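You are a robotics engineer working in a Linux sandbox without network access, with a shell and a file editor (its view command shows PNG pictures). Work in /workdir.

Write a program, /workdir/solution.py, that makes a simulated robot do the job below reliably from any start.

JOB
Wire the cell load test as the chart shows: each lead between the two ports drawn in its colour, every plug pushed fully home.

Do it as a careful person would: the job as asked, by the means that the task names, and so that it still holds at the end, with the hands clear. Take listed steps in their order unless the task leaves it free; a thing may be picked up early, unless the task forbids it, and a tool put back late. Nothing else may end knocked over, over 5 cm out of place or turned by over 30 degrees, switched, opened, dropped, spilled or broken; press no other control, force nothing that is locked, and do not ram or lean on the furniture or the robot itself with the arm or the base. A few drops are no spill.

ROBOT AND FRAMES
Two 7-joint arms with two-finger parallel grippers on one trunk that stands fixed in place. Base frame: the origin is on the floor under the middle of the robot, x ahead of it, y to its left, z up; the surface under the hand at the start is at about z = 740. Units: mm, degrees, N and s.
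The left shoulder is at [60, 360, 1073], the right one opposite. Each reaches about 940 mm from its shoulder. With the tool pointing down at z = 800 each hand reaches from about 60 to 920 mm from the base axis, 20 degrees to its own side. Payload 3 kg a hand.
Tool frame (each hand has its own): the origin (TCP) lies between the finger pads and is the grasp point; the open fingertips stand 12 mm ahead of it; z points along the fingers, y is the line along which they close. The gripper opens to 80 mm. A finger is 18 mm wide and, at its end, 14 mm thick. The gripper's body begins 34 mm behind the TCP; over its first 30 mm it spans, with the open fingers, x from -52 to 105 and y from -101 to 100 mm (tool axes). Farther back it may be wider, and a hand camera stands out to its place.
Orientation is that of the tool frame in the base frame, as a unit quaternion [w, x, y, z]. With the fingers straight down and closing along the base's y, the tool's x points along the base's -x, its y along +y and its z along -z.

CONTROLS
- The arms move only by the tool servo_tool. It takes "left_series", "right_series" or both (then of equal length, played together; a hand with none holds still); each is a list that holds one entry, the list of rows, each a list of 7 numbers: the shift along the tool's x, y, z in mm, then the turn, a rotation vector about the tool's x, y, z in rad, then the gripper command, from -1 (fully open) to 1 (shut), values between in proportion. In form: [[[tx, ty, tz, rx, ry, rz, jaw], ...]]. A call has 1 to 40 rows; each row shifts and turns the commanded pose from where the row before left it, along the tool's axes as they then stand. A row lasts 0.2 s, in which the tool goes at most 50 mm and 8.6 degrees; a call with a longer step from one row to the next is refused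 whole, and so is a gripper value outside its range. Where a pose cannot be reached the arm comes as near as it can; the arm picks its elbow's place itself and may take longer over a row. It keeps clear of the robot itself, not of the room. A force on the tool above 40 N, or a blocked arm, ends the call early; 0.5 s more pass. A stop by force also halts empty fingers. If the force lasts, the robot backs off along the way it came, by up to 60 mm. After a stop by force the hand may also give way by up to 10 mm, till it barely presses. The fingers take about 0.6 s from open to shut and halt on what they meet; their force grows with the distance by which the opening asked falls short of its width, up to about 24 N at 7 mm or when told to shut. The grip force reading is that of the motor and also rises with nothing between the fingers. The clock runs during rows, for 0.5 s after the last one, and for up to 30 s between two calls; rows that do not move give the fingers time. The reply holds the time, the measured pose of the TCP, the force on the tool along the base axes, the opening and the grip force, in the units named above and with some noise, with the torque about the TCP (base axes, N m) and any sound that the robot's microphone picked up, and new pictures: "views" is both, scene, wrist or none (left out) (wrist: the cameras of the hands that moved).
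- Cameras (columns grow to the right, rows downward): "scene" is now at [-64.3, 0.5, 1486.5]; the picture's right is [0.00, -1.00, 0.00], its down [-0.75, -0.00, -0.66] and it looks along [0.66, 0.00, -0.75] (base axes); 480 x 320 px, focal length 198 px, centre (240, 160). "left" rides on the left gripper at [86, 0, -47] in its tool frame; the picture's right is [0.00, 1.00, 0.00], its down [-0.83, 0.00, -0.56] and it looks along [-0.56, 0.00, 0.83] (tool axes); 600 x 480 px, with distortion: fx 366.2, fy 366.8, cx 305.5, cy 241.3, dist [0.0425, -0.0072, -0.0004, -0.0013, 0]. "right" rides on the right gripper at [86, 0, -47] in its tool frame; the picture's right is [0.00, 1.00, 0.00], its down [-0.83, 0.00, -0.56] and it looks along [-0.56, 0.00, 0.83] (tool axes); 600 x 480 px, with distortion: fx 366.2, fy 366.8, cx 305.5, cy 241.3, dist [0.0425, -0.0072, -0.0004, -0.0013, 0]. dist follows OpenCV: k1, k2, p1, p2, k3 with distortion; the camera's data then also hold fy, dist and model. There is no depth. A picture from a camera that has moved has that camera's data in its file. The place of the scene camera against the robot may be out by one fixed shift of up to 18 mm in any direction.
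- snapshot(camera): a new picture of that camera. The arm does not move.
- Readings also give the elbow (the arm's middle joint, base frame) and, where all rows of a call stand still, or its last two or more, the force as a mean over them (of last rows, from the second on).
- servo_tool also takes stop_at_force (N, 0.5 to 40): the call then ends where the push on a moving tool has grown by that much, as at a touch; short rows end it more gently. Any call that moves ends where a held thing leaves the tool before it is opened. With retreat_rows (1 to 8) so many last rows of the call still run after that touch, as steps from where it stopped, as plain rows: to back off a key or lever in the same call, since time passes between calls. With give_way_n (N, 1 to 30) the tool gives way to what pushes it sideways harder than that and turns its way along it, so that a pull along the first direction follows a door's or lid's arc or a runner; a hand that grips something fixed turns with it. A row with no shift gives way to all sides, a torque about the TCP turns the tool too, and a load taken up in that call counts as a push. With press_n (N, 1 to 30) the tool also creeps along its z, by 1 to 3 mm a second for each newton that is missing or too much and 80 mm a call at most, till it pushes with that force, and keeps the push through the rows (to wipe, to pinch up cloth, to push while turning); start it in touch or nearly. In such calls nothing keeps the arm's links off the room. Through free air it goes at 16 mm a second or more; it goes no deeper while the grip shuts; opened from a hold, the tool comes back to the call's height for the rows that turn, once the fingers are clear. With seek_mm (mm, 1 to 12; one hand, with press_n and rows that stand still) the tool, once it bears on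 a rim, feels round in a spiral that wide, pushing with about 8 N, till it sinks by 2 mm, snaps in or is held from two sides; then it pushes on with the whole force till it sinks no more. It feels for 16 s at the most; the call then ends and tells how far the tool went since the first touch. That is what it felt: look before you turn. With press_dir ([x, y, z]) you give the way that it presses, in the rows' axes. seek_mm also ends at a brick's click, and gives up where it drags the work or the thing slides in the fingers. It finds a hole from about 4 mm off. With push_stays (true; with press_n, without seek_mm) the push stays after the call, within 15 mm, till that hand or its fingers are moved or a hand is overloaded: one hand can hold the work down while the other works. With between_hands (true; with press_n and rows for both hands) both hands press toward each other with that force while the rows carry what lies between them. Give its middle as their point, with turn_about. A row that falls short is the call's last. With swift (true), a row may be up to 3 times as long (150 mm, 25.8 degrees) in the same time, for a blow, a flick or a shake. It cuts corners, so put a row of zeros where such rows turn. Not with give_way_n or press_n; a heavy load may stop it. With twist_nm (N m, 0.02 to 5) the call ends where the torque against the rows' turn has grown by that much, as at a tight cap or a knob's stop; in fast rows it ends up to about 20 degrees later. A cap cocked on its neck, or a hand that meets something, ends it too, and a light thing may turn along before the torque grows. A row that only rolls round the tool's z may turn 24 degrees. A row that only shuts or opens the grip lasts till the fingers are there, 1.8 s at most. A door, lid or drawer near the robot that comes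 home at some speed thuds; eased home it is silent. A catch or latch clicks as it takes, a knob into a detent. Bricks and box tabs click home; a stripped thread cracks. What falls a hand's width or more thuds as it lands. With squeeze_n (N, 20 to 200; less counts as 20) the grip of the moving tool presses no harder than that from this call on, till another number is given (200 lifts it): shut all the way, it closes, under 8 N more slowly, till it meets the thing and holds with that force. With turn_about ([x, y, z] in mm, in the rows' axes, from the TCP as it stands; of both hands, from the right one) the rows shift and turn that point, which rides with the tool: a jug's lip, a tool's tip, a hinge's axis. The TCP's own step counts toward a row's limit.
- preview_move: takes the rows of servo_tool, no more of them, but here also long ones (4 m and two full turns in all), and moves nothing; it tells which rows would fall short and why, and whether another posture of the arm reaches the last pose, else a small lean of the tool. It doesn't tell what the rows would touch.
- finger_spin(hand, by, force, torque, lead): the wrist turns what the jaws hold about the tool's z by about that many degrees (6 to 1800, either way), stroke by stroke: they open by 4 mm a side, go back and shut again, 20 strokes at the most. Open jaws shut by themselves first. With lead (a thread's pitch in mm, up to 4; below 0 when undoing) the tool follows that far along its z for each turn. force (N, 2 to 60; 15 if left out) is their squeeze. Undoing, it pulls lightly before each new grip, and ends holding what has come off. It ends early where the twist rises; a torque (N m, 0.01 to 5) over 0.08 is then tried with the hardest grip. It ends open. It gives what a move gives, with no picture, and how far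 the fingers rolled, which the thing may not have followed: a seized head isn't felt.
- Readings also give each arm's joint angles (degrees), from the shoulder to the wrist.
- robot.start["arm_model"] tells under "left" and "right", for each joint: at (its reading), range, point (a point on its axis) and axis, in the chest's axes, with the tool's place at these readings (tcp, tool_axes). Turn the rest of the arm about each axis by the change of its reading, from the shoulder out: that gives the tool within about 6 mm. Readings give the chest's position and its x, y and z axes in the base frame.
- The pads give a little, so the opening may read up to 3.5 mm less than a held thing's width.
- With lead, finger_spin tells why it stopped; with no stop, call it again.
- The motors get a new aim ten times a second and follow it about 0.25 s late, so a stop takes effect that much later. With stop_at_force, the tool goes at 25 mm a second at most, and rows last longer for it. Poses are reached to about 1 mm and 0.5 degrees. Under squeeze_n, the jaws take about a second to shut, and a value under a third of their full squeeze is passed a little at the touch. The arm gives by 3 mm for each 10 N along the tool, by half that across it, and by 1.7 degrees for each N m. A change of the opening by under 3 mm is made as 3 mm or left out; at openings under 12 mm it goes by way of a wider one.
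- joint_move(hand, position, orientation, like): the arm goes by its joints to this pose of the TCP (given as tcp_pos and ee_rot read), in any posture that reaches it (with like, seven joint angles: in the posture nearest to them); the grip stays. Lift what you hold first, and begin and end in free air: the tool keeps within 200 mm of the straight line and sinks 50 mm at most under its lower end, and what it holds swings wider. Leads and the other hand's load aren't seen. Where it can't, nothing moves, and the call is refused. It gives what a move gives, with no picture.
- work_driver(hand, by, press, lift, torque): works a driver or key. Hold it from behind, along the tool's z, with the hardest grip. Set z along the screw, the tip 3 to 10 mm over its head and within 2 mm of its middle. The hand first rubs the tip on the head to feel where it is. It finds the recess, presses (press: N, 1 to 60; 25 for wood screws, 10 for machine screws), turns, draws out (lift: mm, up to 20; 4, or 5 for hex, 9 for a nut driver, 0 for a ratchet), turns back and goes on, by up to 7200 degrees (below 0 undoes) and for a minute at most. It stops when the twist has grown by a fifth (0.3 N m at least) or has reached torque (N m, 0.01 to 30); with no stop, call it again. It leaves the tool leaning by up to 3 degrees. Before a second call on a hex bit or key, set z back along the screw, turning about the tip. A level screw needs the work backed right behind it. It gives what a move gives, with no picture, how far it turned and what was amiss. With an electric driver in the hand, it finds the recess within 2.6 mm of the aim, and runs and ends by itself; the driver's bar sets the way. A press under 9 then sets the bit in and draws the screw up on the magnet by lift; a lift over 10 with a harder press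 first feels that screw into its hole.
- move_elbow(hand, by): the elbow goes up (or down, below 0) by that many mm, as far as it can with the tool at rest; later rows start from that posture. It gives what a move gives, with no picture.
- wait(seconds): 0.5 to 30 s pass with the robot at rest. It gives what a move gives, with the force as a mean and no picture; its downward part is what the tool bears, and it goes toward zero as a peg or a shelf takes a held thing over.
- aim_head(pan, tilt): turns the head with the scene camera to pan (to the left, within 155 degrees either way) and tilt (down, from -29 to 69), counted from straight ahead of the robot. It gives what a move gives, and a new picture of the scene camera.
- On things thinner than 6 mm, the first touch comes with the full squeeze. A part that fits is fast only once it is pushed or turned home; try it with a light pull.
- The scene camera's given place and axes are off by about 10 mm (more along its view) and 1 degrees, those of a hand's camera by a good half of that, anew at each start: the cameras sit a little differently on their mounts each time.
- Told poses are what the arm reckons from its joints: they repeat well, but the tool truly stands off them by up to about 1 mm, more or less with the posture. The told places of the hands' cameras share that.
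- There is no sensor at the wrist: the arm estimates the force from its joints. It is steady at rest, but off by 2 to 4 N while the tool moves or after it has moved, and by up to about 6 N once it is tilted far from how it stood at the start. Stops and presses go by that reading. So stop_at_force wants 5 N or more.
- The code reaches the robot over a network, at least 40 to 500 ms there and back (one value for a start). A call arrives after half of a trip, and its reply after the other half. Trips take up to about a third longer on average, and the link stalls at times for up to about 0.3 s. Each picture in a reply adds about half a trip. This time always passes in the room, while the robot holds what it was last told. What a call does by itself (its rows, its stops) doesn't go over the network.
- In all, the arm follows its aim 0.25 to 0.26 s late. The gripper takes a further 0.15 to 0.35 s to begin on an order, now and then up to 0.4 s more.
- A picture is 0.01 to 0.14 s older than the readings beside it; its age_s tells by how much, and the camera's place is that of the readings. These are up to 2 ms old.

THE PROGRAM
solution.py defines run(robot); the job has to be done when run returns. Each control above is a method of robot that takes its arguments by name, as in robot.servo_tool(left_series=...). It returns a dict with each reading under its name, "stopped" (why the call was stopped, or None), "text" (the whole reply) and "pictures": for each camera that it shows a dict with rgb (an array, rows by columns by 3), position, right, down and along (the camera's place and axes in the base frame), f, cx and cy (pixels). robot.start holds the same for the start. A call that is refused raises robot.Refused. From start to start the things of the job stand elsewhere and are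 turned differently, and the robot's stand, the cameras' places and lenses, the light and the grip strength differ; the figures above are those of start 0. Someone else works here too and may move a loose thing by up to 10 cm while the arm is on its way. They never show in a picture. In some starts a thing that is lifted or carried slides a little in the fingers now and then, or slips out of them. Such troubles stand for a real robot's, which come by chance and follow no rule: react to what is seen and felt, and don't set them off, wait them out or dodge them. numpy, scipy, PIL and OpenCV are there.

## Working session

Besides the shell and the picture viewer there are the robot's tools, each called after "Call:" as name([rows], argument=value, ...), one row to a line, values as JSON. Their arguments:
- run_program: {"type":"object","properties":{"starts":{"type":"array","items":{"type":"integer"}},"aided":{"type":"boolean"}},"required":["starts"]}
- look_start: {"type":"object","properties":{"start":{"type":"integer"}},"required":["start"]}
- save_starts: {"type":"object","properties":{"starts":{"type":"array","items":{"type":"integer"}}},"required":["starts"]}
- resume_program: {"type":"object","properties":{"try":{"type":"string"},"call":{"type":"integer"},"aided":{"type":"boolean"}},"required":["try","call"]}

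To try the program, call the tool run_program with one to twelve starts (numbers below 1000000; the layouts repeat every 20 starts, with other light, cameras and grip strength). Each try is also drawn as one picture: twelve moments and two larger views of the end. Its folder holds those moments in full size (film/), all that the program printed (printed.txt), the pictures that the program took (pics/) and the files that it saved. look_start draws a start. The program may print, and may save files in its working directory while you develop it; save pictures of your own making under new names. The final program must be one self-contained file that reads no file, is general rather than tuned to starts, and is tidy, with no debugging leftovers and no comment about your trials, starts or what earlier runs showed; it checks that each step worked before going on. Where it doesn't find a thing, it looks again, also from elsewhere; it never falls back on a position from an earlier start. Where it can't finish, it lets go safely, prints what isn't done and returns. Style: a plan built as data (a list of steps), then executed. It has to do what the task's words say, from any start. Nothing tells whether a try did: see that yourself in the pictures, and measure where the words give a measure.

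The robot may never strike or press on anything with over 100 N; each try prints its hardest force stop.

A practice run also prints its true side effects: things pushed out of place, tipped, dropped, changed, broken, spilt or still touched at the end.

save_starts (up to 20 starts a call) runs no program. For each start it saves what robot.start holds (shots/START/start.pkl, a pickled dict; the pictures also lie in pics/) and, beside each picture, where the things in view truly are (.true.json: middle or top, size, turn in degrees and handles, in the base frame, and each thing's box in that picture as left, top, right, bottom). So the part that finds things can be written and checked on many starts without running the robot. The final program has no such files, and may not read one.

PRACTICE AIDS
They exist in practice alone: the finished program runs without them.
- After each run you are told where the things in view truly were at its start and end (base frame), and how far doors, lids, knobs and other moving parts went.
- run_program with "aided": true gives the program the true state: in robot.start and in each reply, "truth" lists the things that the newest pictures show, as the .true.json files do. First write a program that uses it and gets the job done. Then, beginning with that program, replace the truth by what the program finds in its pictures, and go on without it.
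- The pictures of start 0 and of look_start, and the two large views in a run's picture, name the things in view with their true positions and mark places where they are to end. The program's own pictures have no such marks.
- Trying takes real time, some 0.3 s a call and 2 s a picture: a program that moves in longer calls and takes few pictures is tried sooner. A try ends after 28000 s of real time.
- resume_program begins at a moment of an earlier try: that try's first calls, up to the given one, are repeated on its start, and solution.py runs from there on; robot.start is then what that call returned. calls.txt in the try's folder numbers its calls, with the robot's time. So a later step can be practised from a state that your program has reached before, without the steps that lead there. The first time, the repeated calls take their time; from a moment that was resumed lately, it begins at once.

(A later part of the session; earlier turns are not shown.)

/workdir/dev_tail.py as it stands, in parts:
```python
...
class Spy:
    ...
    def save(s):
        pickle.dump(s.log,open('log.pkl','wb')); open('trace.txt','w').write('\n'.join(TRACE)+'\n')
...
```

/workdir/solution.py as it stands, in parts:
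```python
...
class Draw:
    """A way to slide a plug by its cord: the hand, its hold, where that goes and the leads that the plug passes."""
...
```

Call:
run_program(starts=[250,251,252,253,254,255,256,257,258,259])

```text
start 250: the program ran to its end; ended at 816 s after 309 calls; force stops 0; side effects: none; picture: runs/045_start250/film.png
truly, at the start (base frame, mm): yellow test lead middle [468.0, -61.0, 743.0]; yellow test plug middle [588.0, -36.0, 746.0], turned -91.0 degrees; yellow test plug middle [588.0, -88.0, 746.0], turned -91.0 degrees; blue test lead middle [497.0, -232.0, 743.0]; blue test plug middle [618.0, -256.0, 746.0], turned -114.0 degrees; blue test plug middle [597.0, -303.0, 746.0], turned -110.0 degrees; red test lead middle [448.0, 96.0, 743.0]; red test plug middle [569.0, 70.0, 746.0], turned -114.0 degrees; green test lead middle [445.0, 253.0, 743.0]; green test plug middle [562.0, 216.0, 746.0], turned -120.0 degrees; black test lead middle [454.0, -209.0, 744.0]; black test plug middle [556.0, -139.0, 746.0], turned -69.0 degrees; black test plug middle [575.0, -187.0, 746.0], turned -67.0 degrees; orange director element middle [487.0, -406.0, 753.0], turned -87.0 degrees; dipole lid middle [592.0, -405.0, 746.0], turned -82.0 degrees; green director element middle [487.0, -467.0, 753.0], turned -94.0 degrees
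truly, at the end (base frame, mm): yellow test lead middle [567.0, 109.0, 750.0]; yellow test plug middle [668.0, 196.0, 766.0], turned -90.0 degrees; yellow test plug middle [668.0, 80.0, 766.0], turned -90.0 degrees; blue test lead middle [563.0, 95.0, 754.0]; blue test plug middle [668.0, 40.0, 766.0], turned -90.0 degrees; blue test plug middle [668.0, 156.0, 766.0], turned -90.0 degrees; red test lead middle [551.0, -61.0, 752.0]; red test plug middle [668.0, 0.0, 766.0], turned -90.0 degrees; red test plug middle [668.0, -116.0, 766.0], turned -90.0 degrees; green test lead middle [550.0, -192.0, 752.0]; green test plug middle [668.0, -156.0, 766.0], turned -90.0 degrees; green test plug middle [668.0, -232.0, 766.0], turned -90.0 degrees; black test lead middle [566.0, -156.0, 752.0]; black test plug middle [668.0, -40.0, 766.0], turned -90.0 degrees; black test plug middle [668.0, -272.0, 766.0], turned -90.0 degrees; orange director element middle [487.0, -406.0, 753.0], turned -87.0 degrees
Trying again: something is in the way of the fingers.
All ten plugs are home as the chart shows.

start 251: the program ran to its end; ended at 1032 s after 334 calls; force stops 0; side effects: none; picture: runs/045_start251/film.png
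truly, at the start (base frame, mm): yellow test lead middle [532.0, -145.0, 743.0]; yellow test plug middle [651.0, -122.0, 746.0], turned -97.0 degrees; yellow test plug middle [654.0, -173.0, 746.0], turned -89.0 degrees; blue test lead middle [562.0, -401.0, 743.0]; blue test plug middle [684.0, -390.0, 746.0], turned -97.0 degrees; blue test plug middle [678.0, -441.0, 746.0], turned -97.0 degrees; red test lead middle [524.0, -39.0, 744.0]; red test plug middle [646.0, -32.0, 746.0], turned -98.0 degrees; red test plug middle [639.0, -83.0, 746.0], turned -99.0 degrees; green test lead middle [593.0, -37.0, 743.0]; green test plug middle [716.0, -30.0, 746.0], turned -100.0 degrees; green test plug middle [707.0, -82.0, 746.0], turned -100.0 degrees; black test lead middle [502.0, -167.0, 743.0]; black test plug middle [615.0, -219.0, 746.0], turned -130.0 degrees; black test plug middle [581.0, -259.0, 746.0], turned -121.0 degrees; orange director element middle [587.0, -506.0, 753.0], turned -87.0 degrees
truly, at the end (base frame, mm): yellow test lead middle [669.0, 8.0, 754.0]; yellow test plug middle [768.0, 96.0, 766.0], turned -90.0 degrees; yellow test plug middle [769.0, -20.0, 766.0], turned 90.0 degrees; blue test lead middle [662.0, -4.0, 754.0]; blue test plug middle [769.0, -60.0, 766.0], turned -90.0 degrees; blue test plug middle [768.0, 56.0, 766.0], turned -90.0 degrees; red test lead middle [652.0, -161.0, 752.0]; red test plug middle [769.0, -100.0, 766.0], turned -90.0 degrees; red test plug middle [769.0, -216.0, 766.0], turned -90.0 degrees; green test lead middle [650.0, -295.0, 752.0]; green test plug middle [769.0, -256.0, 766.0], turned -90.0 degrees; green test plug middle [769.0, -332.0, 766.0], turned -90.0 degrees; black test lead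 middle [752.0, -267.0, 763.0]; black test plug middle [769.0, -372.0, 766.0], turned 92.0 degrees; black test plug middle [769.0, -140.0, 766.0], turned -90.0 degrees; orange director element middle [587.0, -506.0, 753.0], turned -87.0 degrees
Trying again: something is in the way of the fingers.
All ten plugs are home as the chart shows.

start 252: the program ran to its end; ended at 951 s after 321 calls; force stops 0; side effects: none; picture: runs/045_start252/film.png
truly, at the start (base frame, mm): yellow test lead middle [482.0, -127.0, 743.0]; yellow test plug middle [605.0, -112.0, 746.0], turned -96.0 degrees; yellow test plug middle [600.0, -164.0, 746.0], turned -96.0 degrees; blue test lead middle [469.0, -304.0, 743.0]; blue test plug middle [586.0, -341.0, 746.0], turned -120.0 degrees; blue test plug middle [560.0, -386.0, 746.0], turned -120.0 degrees; red test lead middle [547.0, -45.0, 743.0]; red test plug middle [669.0, -28.0, 746.0], turned -94.0 degrees; red test plug middle [665.0, -80.0, 746.0], turned -94.0 degrees; green test lead middle [444.0, -4.0, 743.0]; green test plug middle [567.0, 8.0, 746.0], turned -97.0 degrees; green test plug middle [561.0, -44.0, 746.0], turned -97.0 degrees; black test lead middle [495.0, -221.0, 743.0]; black test plug middle [618.0, -213.0, 746.0], turned -99.0 degrees; black test plug middle [611.0, -265.0, 746.0], turned -99.0 degrees; orange director element middle [537.0, -506.0, 753.0], turned -87.0 degrees
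truly, at the end (base frame, mm): yellow test lead middle [603.0, 51.0, 754.0]; yellow test plug middle [718.0, 96.0, 766.0], turned -90.0 degrees; yellow test plug middle [718.0, -20.0, 766.0], turned -90.0 degrees; blue test lead middle [611.0, 7.0, 752.0]; blue test plug middle [718.0, -60.0, 766.0], turned -90.0 degrees; blue test plug middle [718.0, 56.0, 766.0], turned -90.0 degrees; red test lead middle [602.0, -148.0, 753.0]; red test plug middle [718.0, -100.0, 766.0], turned -90.0 degrees; red test plug middle [718.0, -216.0, 766.0], turned -90.0 degrees; green test lead middle [600.0, -302.0, 753.0]; green test plug middle [718.0, -256.0, 766.0], turned -90.0 degrees; green test plug middle [718.0, -332.0, 766.0], turned -90.0 degrees; black test lead middle [616.0, -255.0, 752.0]; black test plug middle [718.0, -140.0, 766.0], turned -90.0 degrees; black test plug middle [718.0, -372.0, 766.0], turned -90.0 degrees; orange director element middle [537.0, -506.0, 753.0], turned -87.0 degrees
Trying again: the green lead was held back.
Trying again: something is in the way of the fingers.
Trying again: something is in the way of the fingers.
All ten plugs are home as the chart shows.

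start 253: the program ran to its end; ended at 718 s after 263 calls; force stops 0; side effects: none; picture: runs/045_start253/film.png
truly, at the start (base frame, mm): yellow test lead middle [497.0, -71.0, 743.0]; yellow test plug middle [618.0, -46.0, 746.0], turned -91.0 degrees; yellow test plug middle [618.0, -98.0, 746.0], turned -91.0 degrees; blue test lead middle [408.0, -305.0, 743.0]; blue test plug middle [511.0, -238.0, 746.0], turned -69.0 degrees; blue test plug middle [529.0, -286.0, 746.0], turned -69.0 degrees; red test lead middle [491.0, 16.0, 743.0]; red test plug middle [602.0, 68.0, 746.0], turned -77.0 degrees; red test plug middle [614.0, 18.0, 746.0], turned -77.0 degrees; green test lead middle [408.0, 142.0, 743.0]; black test lead middle [503.0, -161.0, 743.0]; black test plug middle [626.0, -173.0, 746.0], turned -108.0 degrees; black test plug middle [610.0, -223.0, 746.0], turned -108.0 degrees; orange director element middle [487.0, -406.0, 753.0], turned -87.0 degrees; dipole lid middle [592.0, -405.0, 746.0], turned -82.0 degrees; green director element middle [487.0, -467.0, 753.0], turned -94.0 degrees
truly, at the end (base frame, mm): yellow test lead middle [551.0, 134.0, 752.0]; yellow test plug middle [668.0, 196.0, 766.0], turned -90.0 degrees; yellow test plug middle [668.0, 80.0, 766.0], turned -90.0 degrees; blue test lead middle [563.0, 94.0, 754.0]; blue test plug middle [668.0, 40.0, 766.0], turned -90.0 degrees; blue test plug middle [668.0, 156.0, 766.0], turned -90.0 degrees; red test lead middle [551.0, -59.0, 751.0]; red test plug middle [668.0, 0.0, 766.0], turned -90.0 degrees; red test plug middle [668.0, -116.0, 766.0], turned -90.0 degrees; green test lead middle [550.0, -192.0, 752.0]; green test plug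 middle [668.0, -156.0, 766.0], turned -90.0 degrees; green test plug middle [668.0, -232.0, 766.0], turned -90.0 degrees; black test lead middle [566.0, -156.0, 752.0]; black test plug middle [668.0, -40.0, 766.0], turned -90.0 degrees; black test plug middle [668.0, -272.0, 766.0], turned -90.0 degrees; orange director element middle [487.0, -406.0, 753.0], turned -87.0 degrees
Trying again: the green lead was held back.
All ten plugs are home as the chart shows.

start 254: the program ran to its end; ended at 686 s after 246 calls; force stops 0; side effects: none; picture: runs/045_start254/film.png
truly, at the start (base frame, mm): yellow test lead middle [443.0, -113.0, 743.0]; yellow test plug middle [543.0, -42.0, 746.0], turned -67.0 degrees; yellow test plug middle [564.0, -89.0, 746.0], turned -67.0 degrees; blue test lead middle [430.0, -314.0, 743.0]; blue test plug middle [542.0, -262.0, 746.0], turned -77.0 degrees; blue test plug middle [553.0, -312.0, 746.0], turned -77.0 degrees; red test lead middle [441.0, 85.0, 743.0]; red test plug middle [560.0, 56.0, 746.0], turned -116.0 degrees; red test plug middle [538.0, 9.0, 746.0], turned -116.0 degrees; green test lead middle [426.0, 201.0, 743.0]; green test plug middle [545.0, 170.0, 746.0], turned -117.0 degrees; green test plug middle [521.0, 124.0, 746.0], turned -117.0 degrees; black test lead middle [494.0, -216.0, 743.0]; black test plug middle [617.0, -208.0, 746.0], turned -98.0 degrees; black test plug middle [610.0, -259.0, 746.0], turned -98.0 degrees; orange director element middle [487.0, -406.0, 753.0], turned -87.0 degrees
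truly, at the end (base frame, mm): yellow test lead middle [551.0, 142.0, 752.0]; yellow test plug middle [668.0, 196.0, 766.0], turned -90.0 degrees; yellow test plug middle [668.0, 80.0, 766.0], turned -90.0 degrees; blue test lead middle [562.0, 93.0, 753.0]; blue test plug middle [668.0, 40.0, 766.0], turned -90.0 degrees; blue test plug middle [668.0, 156.0, 766.0], turned -90.0 degrees; red test lead middle [551.0, -59.0, 753.0]; red test plug middle [668.0, 0.0, 766.0], turned -90.0 degrees; red test plug middle [668.0, -116.0, 766.0], turned -90.0 degrees; green test lead middle [550.0, -193.0, 752.0]; green test plug middle [669.0, -156.0, 766.0], turned -90.0 degrees; green test plug middle [669.0, -232.0, 766.0], turned -90.0 degrees; black test lead middle [566.0, -156.0, 752.0]; black test plug middle [669.0, -40.0, 766.0], turned -90.0 degrees; black test plug middle [669.0, -272.0, 766.0], turned -90.0 degrees; orange director element middle [487.0, -406.0, 753.0], turned -87.0 degrees
All ten plugs are home as the chart shows.

start 255: the program ran to its end; ended at 724 s after 263 calls; force stops 0; side effects: none; picture: runs/045_start255/film.png
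truly, at the start (base frame, mm): yellow test lead middle [538.0, 1.0, 743.0]; yellow test plug middle [659.0, 25.0, 746.0], turned -91.0 degrees; yellow test plug middle [658.0, -27.0, 746.0], turned -91.0 degrees; blue test lead middle [511.0, -242.0, 743.0]; blue test plug middle [628.0, -206.0, 746.0], turned -85.0 degrees; blue test plug middle [633.0, -258.0, 746.0], turned -85.0 degrees; red test lead middle [453.0, 38.0, 744.0]; red test plug middle [584.0, 53.0, 746.0], turned -95.0 degrees; red test plug middle [561.0, 0.0, 746.0], turned -89.0 degrees; green test lead middle [502.0, 265.0, 743.0]; green test plug middle [625.0, 279.0, 746.0], turned -96.0 degrees; green test plug middle [619.0, 227.0, 746.0], turned -96.0 degrees; black test lead middle [533.0, -114.0, 743.0]; black test plug middle [655.0, -93.0, 746.0], turned -92.0 degrees; black test plug middle [653.0, -145.0, 746.0], turned -92.0 degrees; orange director element middle [537.0, -356.0, 753.0], turned -87.0 degrees
truly, at the end (base frame, mm): yellow test lead middle [603.0, 201.0, 753.0]; yellow test plug middle [718.0, 130.0, 766.0], turned -90.0 degrees; blue test lead middle [602.0, 142.0, 751.0]; blue test plug middle [718.0, 90.0, 766.0], turned -90.0 degrees; red test lead middle [601.0, -7.0, 752.0]; red test plug middle [718.0, 50.0, 766.0], turned -90.0 degrees; red test plug middle [719.0, -66.0, 766.0], turned -90.0 degrees; green test lead middle [600.0, -139.0, 752.0]; green test plug middle [718.0, -106.0, 766.0], turned -91.0 degrees; green test plug middle [719.0, -182.0, 766.0], turned -90.0 degrees; black test lead middle [616.0, -106.0, 753.0]; black test plug middle [718.0, 10.0, 766.0], turned -90.0 degrees; black test plug middle [719.0, -222.0, 766.0], turned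 -90.0 degrees; green director element middle [537.0, -417.0, 753.0], turned -94.0 degrees; black dipole element middle [537.0, -478.0, 757.0], turned -88.0 degrees; orange director element middle [537.0, -356.0, 753.0], turned -87.0 degrees
All ten plugs are home as the chart shows.

start 256: the program ran to its end; ended at 929 s after 295 calls; force stops 0; side effects: none; picture: runs/045_start256/film.png
truly, at the start (base frame, mm): yellow test lead middle [463.0, -21.0, 743.0]; yellow test plug middle [573.0, 35.0, 746.0], turned -76.0 degrees; yellow test plug middle [586.0, -16.0, 746.0], turned -77.0 degrees; blue test lead middle [376.0, -252.0, 743.0]; blue test plug middle [470.0, -174.0, 746.0], turned -62.0 degrees; blue test plug middle [495.0, -220.0, 746.0], turned -62.0 degrees; red test lead middle [423.0, 126.0, 743.0]; red test plug middle [545.0, 145.0, 746.0], turned -94.0 degrees; red test plug middle [541.0, 93.0, 746.0], turned -94.0 degrees; green test lead middle [497.0, 217.0, 743.0]; green test plug middle [613.0, 260.0, 746.0], turned -82.0 degrees; green test plug middle [620.0, 209.0, 746.0], turned -82.0 degrees; black test lead middle [420.0, -74.0, 743.0]; black test plug middle [542.0, -63.0, 746.0], turned -97.0 degrees; black test plug middle [537.0, -115.0, 746.0], turned -98.0 degrees; orange director element middle [487.0, -356.0, 753.0], turned -87.0 degrees
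truly, at the end (base frame, mm): yellow test lead middle [569.0, 204.0, 754.0]; yellow test plug middle [668.0, 130.0, 766.0], turned -90.0 degrees; blue test lead middle [562.0, 147.0, 753.0]; blue test plug middle [668.0, 90.0, 766.0], turned -90.0 degrees; red test lead middle [552.0, -14.0, 751.0]; red test plug middle [668.0, 50.0, 766.0], turned -90.0 degrees; red test plug middle [668.0, -66.0, 766.0], turned -90.0 degrees; green test lead middle [550.0, -138.0, 752.0]; green test plug middle [668.0, -106.0, 766.0], turned -90.0 degrees; green test plug middle [669.0, -182.0, 766.0], turned -90.0 degrees; black test lead middle [565.0, -108.0, 752.0]; black test plug middle [668.0, 10.0, 766.0], turned -89.0 degrees; black test plug middle [669.0, -222.0, 766.0], turned -90.0 degrees; green director element middle [487.0, -417.0, 753.0], turned -94.0 degrees; black dipole element middle [487.0, -478.0, 757.0], turned -88.0 degrees; orange director element middle [487.0, -356.0, 753.0], turned -87.0 degrees
Trying again: something is in the way of the fingers.
Trying again: something is in the way of the fingers.
All ten plugs are home as the chart shows.

start 257: the program ran to its end; ended at 833 s after 262 calls; force stops 0; side effects: none; picture: runs/045_start257/film.png
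truly, at the start (base frame, mm): yellow test lead middle [566.0, -125.0, 743.0]; yellow test plug middle [673.0, -64.0, 746.0], turned -73.0 degrees; yellow test plug middle [688.0, -114.0, 746.0], turned -73.0 degrees; blue test lead middle [601.0, -400.0, 743.0]; blue test plug middle [691.0, -320.0, 746.0], turned -55.0 degrees; blue test plug middle [721.0, -363.0, 746.0], turned -55.0 degrees; red test lead middle [584.0, -6.0, 743.0]; red test plug middle [698.0, 38.0, 746.0], turned -81.0 degrees; red test plug middle [707.0, -13.0, 746.0], turned -81.0 degrees; green test lead middle [472.0, 8.0, 743.0]; green test plug middle [585.0, 56.0, 746.0], turned -79.0 degrees; green test plug middle [596.0, 5.0, 746.0], turned -79.0 degrees; black test lead middle [570.0, -237.0, 743.0]; black test plug middle [691.0, -214.0, 746.0], turned -91.0 degrees; black test plug middle [689.0, -266.0, 746.0], turned -91.0 degrees; orange director element middle [587.0, -456.0, 753.0], turned -87.0 degrees
truly, at the end (base frame, mm): yellow test lead middle [651.0, 88.0, 752.0]; yellow test plug middle [768.0, 146.0, 766.0], turned -90.0 degrees; yellow test plug middle [768.0, 30.0, 766.0], turned -90.0 degrees; blue test lead middle [665.0, 42.0, 754.0]; blue test plug middle [768.0, -10.0, 766.0], turned -90.0 degrees; blue test plug middle [768.0, 106.0, 766.0], turned -90.0 degrees; red test lead middle [651.0, -109.0, 752.0]; red test plug middle [768.0, -50.0, 766.0], turned -90.0 degrees; red test plug middle [769.0, -166.0, 766.0], turned -90.0 degrees; green test lead middle [650.0, -246.0, 752.0]; green test plug middle [769.0, -206.0, 766.0], turned -90.0 degrees; green test plug middle [769.0, -282.0, 766.0], turned -90.0 degrees; black test lead middle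 [667.0, -205.0, 750.0]; black test plug middle [768.0, -90.0, 766.0], turned -90.0 degrees; black test plug middle [769.0, -322.0, 766.0], turned -90.0 degrees; orange director element middle [587.0, -456.0, 753.0], turned -87.0 degrees
All ten plugs are home as the chart shows.

start 258: the program ran to its end; ended at 772 s after 268 calls; force stops 0; side effects: none; picture: runs/045_start258/film.png
truly, at the start (base frame, mm): yellow test lead middle [426.0, -63.0, 744.0]; yellow test plug middle [544.0, -74.0, 746.0], turned -108.0 degrees; yellow test plug middle [538.0, -120.0, 746.0], turned -107.0 degrees; blue test lead middle [431.0, -337.0, 743.0]; blue test plug middle [541.0, -283.0, 746.0], turned -76.0 degrees; blue test plug middle [554.0, -333.0, 746.0], turned -76.0 degrees; red test lead middle [473.0, -6.0, 744.0]; red test plug middle [589.0, 36.0, 746.0], turned -81.0 degrees; red test plug middle [596.0, -16.0, 746.0], turned -85.0 degrees; green test lead middle [418.0, 152.0, 743.0]; green test plug middle [539.0, 132.0, 746.0], turned -112.0 degrees; green test plug middle [520.0, 84.0, 746.0], turned -112.0 degrees; black test lead middle [430.0, -228.0, 743.0]; black test plug middle [535.0, -164.0, 746.0], turned -71.0 degrees; black test plug middle [552.0, -213.0, 746.0], turned -71.0 degrees; orange director element middle [487.0, -456.0, 753.0], turned -87.0 degrees
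truly, at the end (base frame, mm): yellow test lead middle [554.0, 79.0, 763.0]; yellow test plug middle [668.0, 30.0, 766.0], turned 90.0 degrees; yellow test plug middle [668.0, 146.0, 766.0], turned -90.0 degrees; blue test lead middle [560.0, 43.0, 751.0]; blue test plug middle [668.0, -10.0, 766.0], turned -90.0 degrees; blue test plug middle [668.0, 106.0, 766.0], turned -90.0 degrees; red test lead middle [553.0, -116.0, 756.0]; red test plug middle [669.0, -166.0, 766.0], turned 90.0 degrees; red test plug middle [668.0, -50.0, 766.0], turned 90.0 degrees; green test lead middle [550.0, -243.0, 752.0]; green test plug middle [669.0, -206.0, 766.0], turned -90.0 degrees; green test plug middle [669.0, -282.0, 766.0], turned -90.0 degrees; black test lead middle [566.0, -205.0, 752.0]; black test plug middle [668.0, -90.0, 766.0], turned -90.0 degrees; black test plug middle [669.0, -322.0, 766.0], turned -90.0 degrees; orange director element middle [487.0, -456.0, 753.0], turned -87.0 degrees
All ten plugs are home as the chart shows.

start 259: the program ran to its end; ended at 1074 s after 330 calls; force stops 0; side effects: none; picture: runs/045_start259/film.png
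truly, at the start (base frame, mm): yellow test lead middle [520.0, -13.0, 743.0]; yellow test plug middle [636.0, -20.0, 746.0], turned -108.0 degrees; yellow test plug middle [635.0, -72.0, 746.0], turned -107.0 degrees; blue test lead middle [559.0, -330.0, 743.0]; blue test plug middle [648.0, -244.0, 746.0], turned -58.0 degrees; blue test plug middle [675.0, -288.0, 746.0], turned -58.0 degrees; red test lead middle [556.0, 46.0, 744.0]; red test plug middle [682.0, 73.0, 746.0], turned -88.0 degrees; red test plug middle [671.0, 21.0, 746.0], turned -91.0 degrees; green test lead middle [585.0, 154.0, 743.0]; green test plug middle [687.0, 224.0, 746.0], turned -68.0 degrees; green test plug middle [707.0, 175.0, 746.0], turned -68.0 degrees; black test lead middle [577.0, -90.0, 743.0]; black test plug middle [699.0, -118.0, 746.0], turned -121.0 degrees; black test plug middle [672.0, -163.0, 746.0], turned -121.0 degrees; orange director element middle [587.0, -406.0, 753.0], turned -87.0 degrees
truly, at the end (base frame, mm): yellow test lead middle [656.0, 130.0, 763.0]; yellow test plug middle [768.0, 80.0, 766.0], turned 90.0 degrees; yellow test plug middle [768.0, 196.0, 766.0], turned -90.0 degrees; blue test lead middle [700.0, 143.0, 754.0]; blue test plug middle [768.0, 40.0, 766.0], turned -90.0 degrees; blue test plug middle [768.0, 156.0, 766.0], turned -91.0 degrees; red test lead middle [659.0, -52.0, 762.0]; red test plug middle [769.0, -116.0, 766.0], turned -90.0 degrees; red test plug middle [768.0, 0.0, 766.0], turned -170.0 degrees; green test lead middle [650.0, -193.0, 752.0]; green test plug middle [769.0, -156.0, 766.0], turned -90.0 degrees; green test plug middle [769.0, -232.0, 766.0], turned -90.0 degrees; black test lead middle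 [666.0, -158.0, 751.0]; black test plug middle [769.0, -40.0, 766.0], turned -90.0 degrees; black test plug middle [769.0, -272.0, 766.0], turned -90.0 degrees; orange director element middle [587.0, -406.0, 753.0], turned -87.0 degrees
Trying again: something is in the way of the fingers.
Trying again: something is in the way of the fingers.
All ten plugs are home as the chart shows.
```

View /workdir/runs/045_start255/film.png

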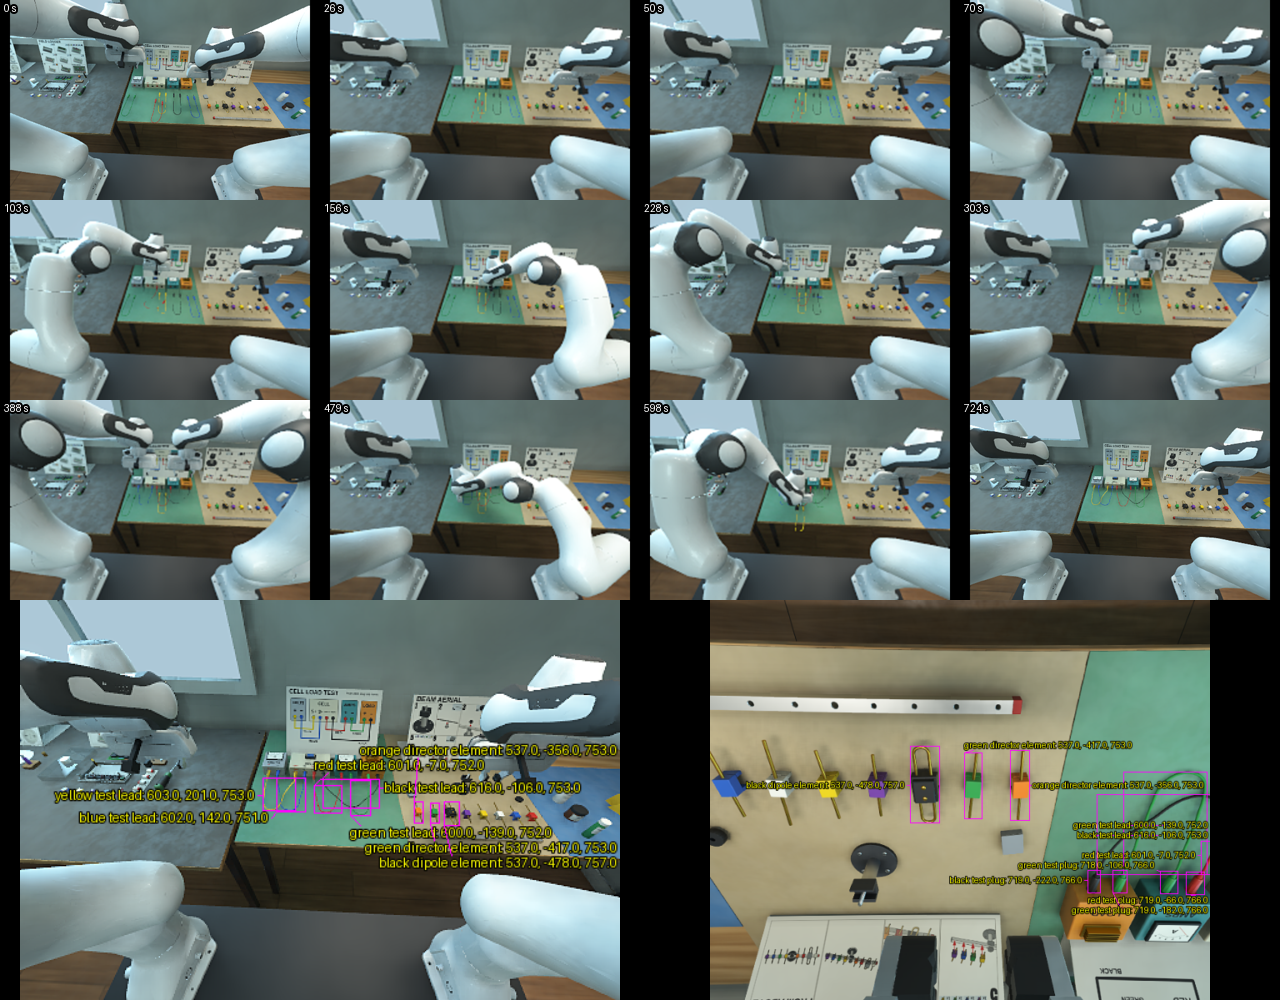

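View /workdir/runs/045_start259/film.png

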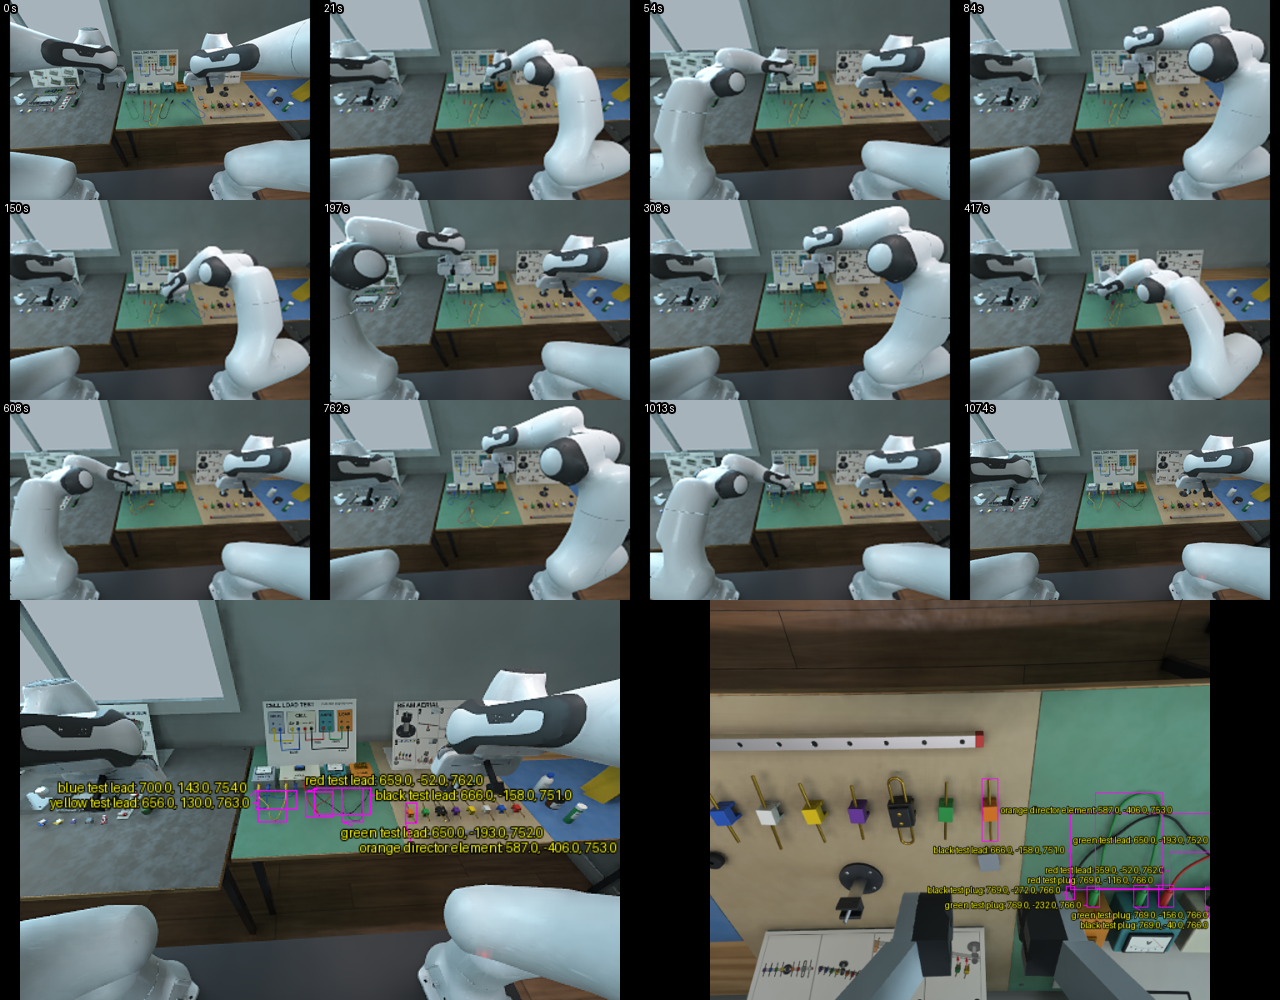

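```bash
cd /workdir && for s in 251 255 256 259; do echo == $s; ls runs/045_start$s; ls runs/045_start$s/pics | grep png | tail -16 | tr '\n' ' '; echo; done; ls runs/045_start255/film; grep -n "def inspect" -A60 solution.py | head -150
```

```text
== 251
calls.txt
film
film.png
pics
printed.txt
solution.py
311_left.png 312_right.png 315_right.png 329_left.png 330_right.png 333_right.png 347_left.png 348_right.png 351_right.png 365_left.png 366_right.png 369_left.png 372_right.png 374_right.png 376_right.png 378_right.png 
== 255
calls.txt
film
film.png
pics
printed.txt
solution.py
236_left.png 237_right.png 241_right.png 250_left.png 251_right.png 254_left.png 269_left.png 270_right.png 273_left.png 287_left.png 288_right.png 291_left.png 293_left.png 295_left.png 299_right.png 301_right.png 
== 256
calls.txt
film
film.png
pics
printed.txt
solution.py
271_left.png 272_right.png 276_left.png 290_left.png 291_right.png 294_right.png 310_left.png 311_right.png 314_left.png 328_left.png 329_right.png 332_left.png 334_left.png 336_left.png 340_right.png 342_right.png 
== 259
calls.txt
film
film.png
pics
printed.txt
solution.py
312_left.png 313_right.png 316_right.png 326_left.png 327_right.png 330_left.png 344_left.png 345_right.png 348_left.png 363_left.png 364_right.png 367_left.png 369_left.png 372_right.png 374_right.png 376_right.png 
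00_0s.png
01_26s.png
02_50s.png
03_70s.png
04_103s.png
05_156s.png
06_228s.png
07_303s.png
08_388s.png
09_479s.png
10_598s.png
11_724s.png
1290:    def inspect(self):
1291-        """Looks closely at the plugs in their sockets, each time from another side; notes those that stand out."""
1292-        yaw = self.bench.yaw + (0.0, 10.0, -10.0)[self.tried["inspect"] % 3]
1293-        self.tried["inspect"] += 1
1294-        for hand, pair in product(HANDS, range(0, len(SOCKET_NAMES), 2)):
1295-            sockets = {pair, pair + 1} & self.plugged
1296-            middle = self.rows[hand].sockets[pair:pair + 2].mean(0) - 20.0 * self.bench.inward
1297-            if sockets and hand == nearest_hand(middle):
1298-                self.park(OTHER[hand])
1299-                self.aim(hand, camera_pose(middle, 160.0, yaw, 0.0))
1300-                view = self.rig.look(hand)
1301-                self.home -= {socket for socket in sockets if gap_at_socket(view, self.rows[hand], socket) > WIDEST_GAP}
1302-
1303-    # -- handling a plug
1304-
1305-    def reach_down(self, hand, position, axes):
1306-        """Lowers the open fingers onto a place, feeling for anything in the way."""
1307-        rig, above = self.rig, (position + 30.0 * UP, axes)
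1308-        rig.move(hand, above, step=25.0, rest=1)
1309-        if rig.miss(hand, above[0]) > 3.0 or rig.turn_miss(hand, axes) > 3.0:
1310-            raise Trouble("the hand does not get there")
1311-        rig.move(hand, (position, axes), step=5.0, rest=1, stop_at_force=8.0)
1312-        if rig.miss(hand, position) > 2.0:
1313-            raise Trouble("something is in the way of the fingers")
1314-
1315-    def let_go(self, hand):
1316-        """Opens the fingers a little and lifts them clear; from a cord that has caught them they turn away slack."""
1317-        rig, width, yaw = self.rig, 21.0, self.rig.yaw(hand)
1318-        for attempt, turn in enumerate(UNHOOKING_TURNS):
1319-            rig.grip(hand, width)
1320-            here, axes = rig.pose(hand)
1321-            if rig.move(hand, (at_height(here, max(here[2], CLEAR_Z)), axes), step=15.0, stop_at_force=11.0):
1322-                return
1323-            here = rig.pose(hand)[0]
1324-            if attempt and here[2] > SOCKET_Z + 35.0:
1325-                wound_round = rig.opening(hand) < width - 3.0
1326-                width = 7.0 if wound_round else min(width + 9.0, 40.0)
1327-                slack = here + 20.0 * unit(rig.force(hand) - 0.5 * UP)
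1328-                slack[2] = max(slack[2], SOCKET_Z + 27.0)
1329-                turned = attitude(np.clip(yaw + turn, *YAW_RANGE[hand]))
1330-                rig.move(hand, (slack, axes), (slack, turned), step=15.0, stop_at_force=11.0)
1331-        raise Trouble(f"a cord holds the {hand} hand")
1332-
1333-    def holding(self, hand, widths=BODY_WIDTH):
1334-        return widths[0] < self.rig.opening(hand) < widths[1]
1335-
1336-    def forget_setbacks(self, plug):
1337-        self.setbacks = [failed for failed in self.setbacks if failed.colour != plug.colour]
1338-
1339-    def start_afresh(self, plug):
1340-        del self.tried["miss", plug.colour], self.tried["shift", plug.colour]
1341-        self.forget_setbacks(plug)
1342-
1343-    def pick_up(self, plug, first, suits):
1344-        """Takes a plug after a last close look, by the best grasp that suits; gives that grasp."""
1345-        rig, hand = self.rig, first.hand
1346-        self.park(OTHER[hand])
1347-        rig.set_opening(hand, first.opening)
1348-        rig.move(hand, (at_height(first.jaws.centre, HOVER_Z), first.axes), rest=1)
1349-        scene = Scene(rig.look(hand), self.bench)
1350-        found = scene.locate(plug)
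```

```bash
cd /workdir && cat > closeups.py <<'E'
import sys, glob, os
from PIL import Image, ImageDraw
def last(run, hand, n):
    return sorted(glob.glob(f"{run}/pics/*_{hand}.png"))[-n:]
def sheet(items, out, cols):
    W,H=420,260
    im=Image.new("RGB",(W*cols,H*((len(items)+cols-1)//cols)))
    for i,p in enumerate(items):
        t=Image.open(p).convert("RGB").crop((95,110,515,370))
        ImageDraw.Draw(t).text((4,4),p.replace("runs/","").replace("/pics",""),fill=(255,255,0))
        im.paste(t,(W*(i%cols),H*(i//cols)))
    im.save(out)
items=[]
for r in ["044_start240","044_start242","044_start248","044_start249","045_start255","045_start256"]:
    items+=last("runs/"+r,"left",2)
sheet(items,"view/close_left.png",4)
items=[]
for r in ["045_start251","045_start259"]:
    ps=sorted(glob.glob(f"runs/{r}/pics/*.png"))
    items+=[p for p in ps if "scene" not in p][-6:]
sheet(items,"view/close_odd.png",3)
E
python3 closeups.py; for s in 240 241 242 243 244 245 246 247 248 249; do echo == $s; cat runs/044_start$s/printed.txt | sort | uniq -c; done; grep -n SOCKET_NAMES solution.py | head -3
```

```text
== 240
      1 All ten plugs are home as the chart shows.
== 241
      1 All ten plugs are home as the chart shows.
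== 242
      1 All ten plugs are home as the chart shows.
== 243
      1 All ten plugs are home as the chart shows.
== 244
      1 All ten plugs are home as the chart shows.
      1 Trying again: the blue lead was held back.
== 245
      1 All ten plugs are home as the chart shows.
== 246
      1 All ten plugs are home as the chart shows.
      8 Trying again: something is in the way of the fingers.
== 247
      1 All ten plugs are home as the chart shows.
== 248
      1 All ten plugs are home as the chart shows.
== 249
      1 All ten plugs are home as the chart shows.
      1 Trying again: the red plug did not snap into CELL OUT+.
25:SOCKET_NAMES = ("VOLTS +", "VOLTS -", "CELL S+", "CELL S-", "CELL OUT+", "CELL OUT-",
329:            if len(ends) == len(SOCKET_NAMES):
1294:        for hand, pair in product(HANDS, range(0, len(SOCKET_NAMES), 2)):
```

View /workdir/view/close_left.png

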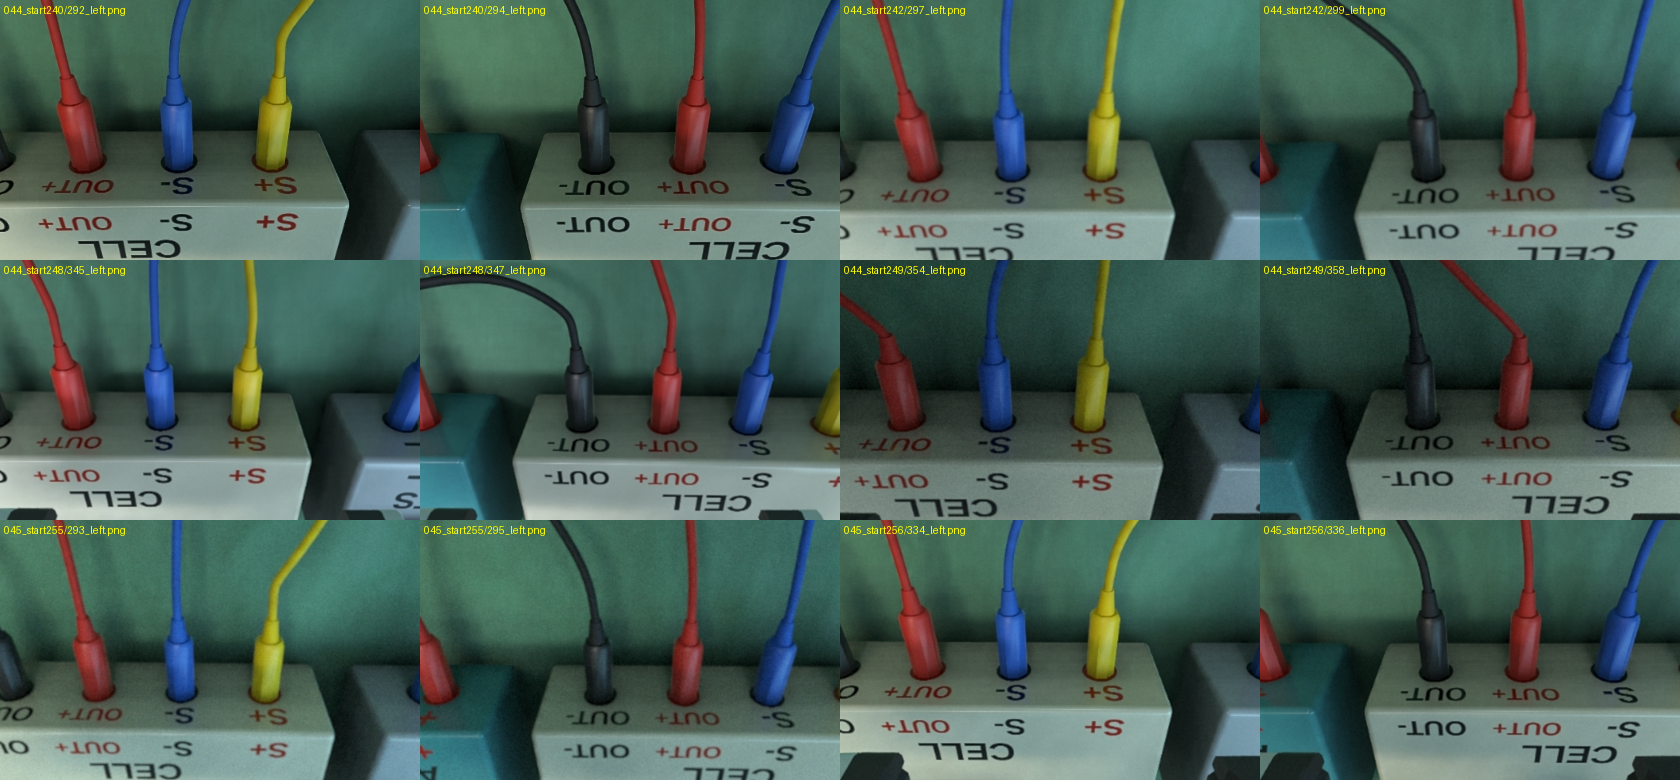

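View /workdir/view/close_odd.png

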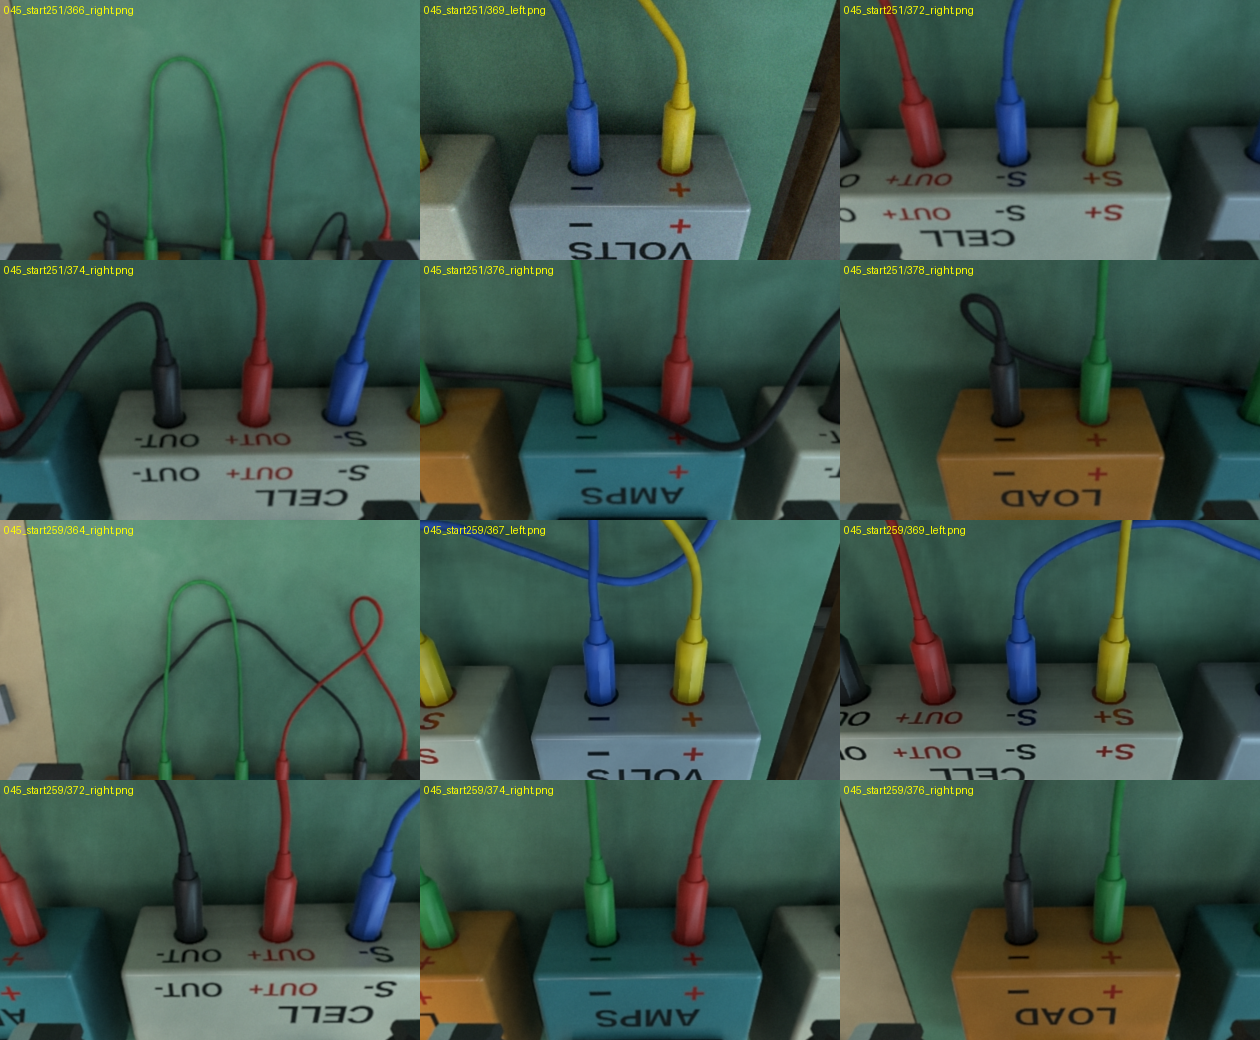

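```bash
cd /workdir && cat > closeups2.py <<'E'
import glob, json
from PIL import Image, ImageDraw
runs=sorted(glob.glob("runs/044_start*")+glob.glob("runs/045_start*"))
W,H=330,220
im=Image.new("RGB",(W*5,H*4))
for i,r in enumerate(runs):
    ps=[p for p in sorted(glob.glob(r+"/pics/*.png")) if "scene" not in p]
    p=ps[-5]
    t=Image.open(p).convert("RGB").crop((140,150,470,370))
    ImageDraw.Draw(t).text((4,4),p.replace("runs/","").replace("/pics",""),fill=(255,255,0))
    im.paste(t,(W*(i%5),H*(i//5)))
im.save("view/close_volts.png")
E
python3 closeups2.py; cmp solution.py runs/045_start250/solution.py && cmp solution.py runs/044_start240/solution.py && echo "solution.py is the tried one"; grep -nE "open\(|pickle|truth|imwrite|\.save\(" solution.py
```

```text
solution.py is the tried one
```

View /workdir/view/close_volts.png

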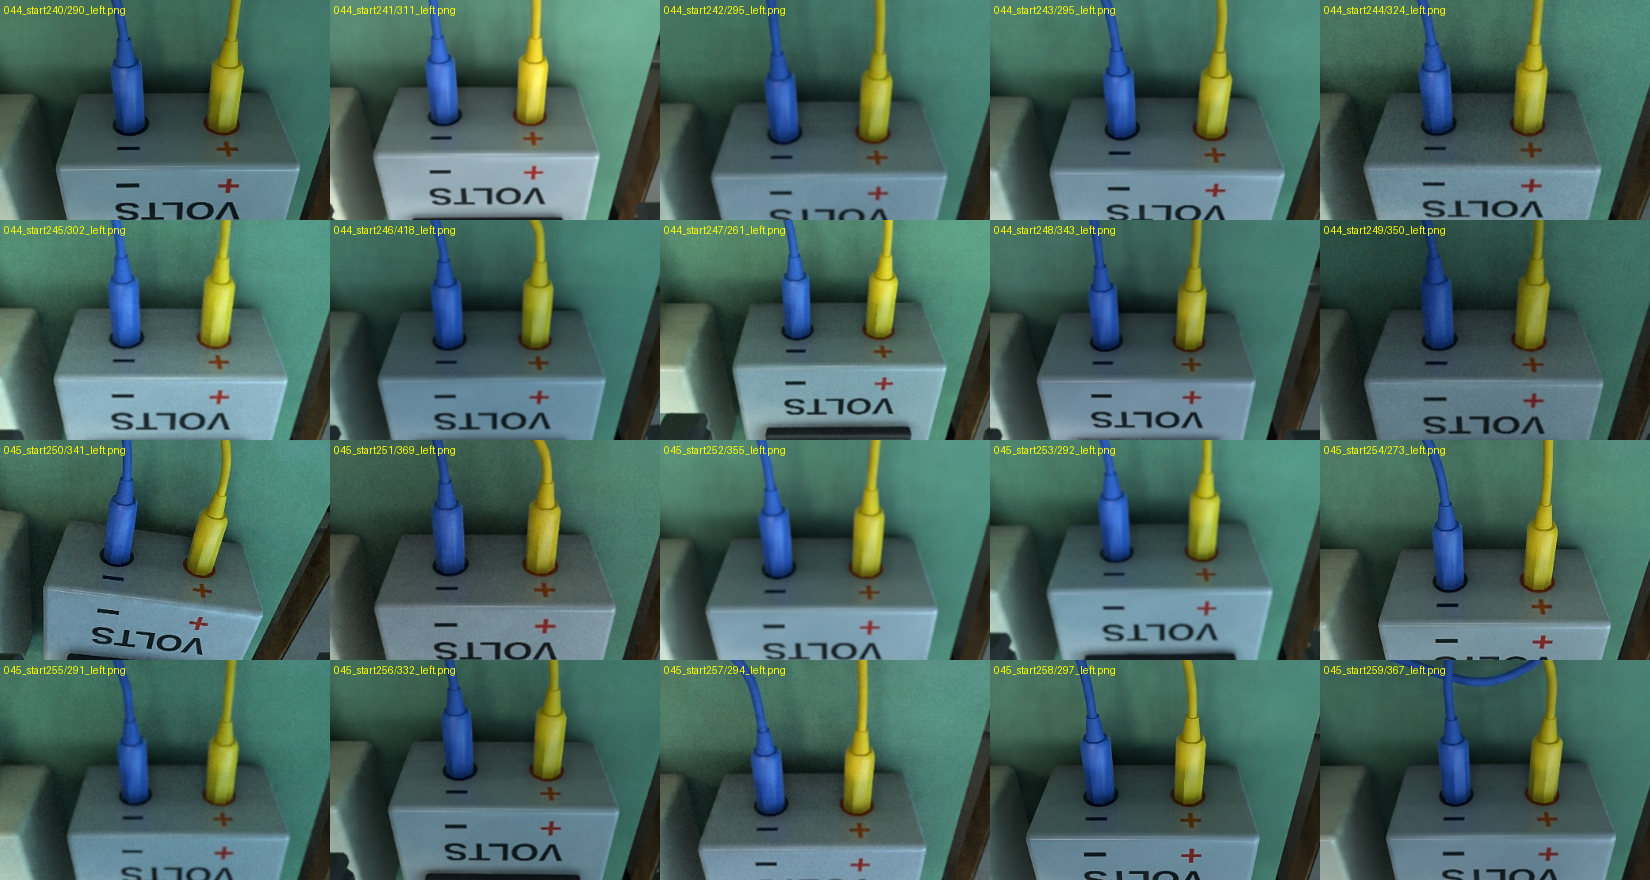

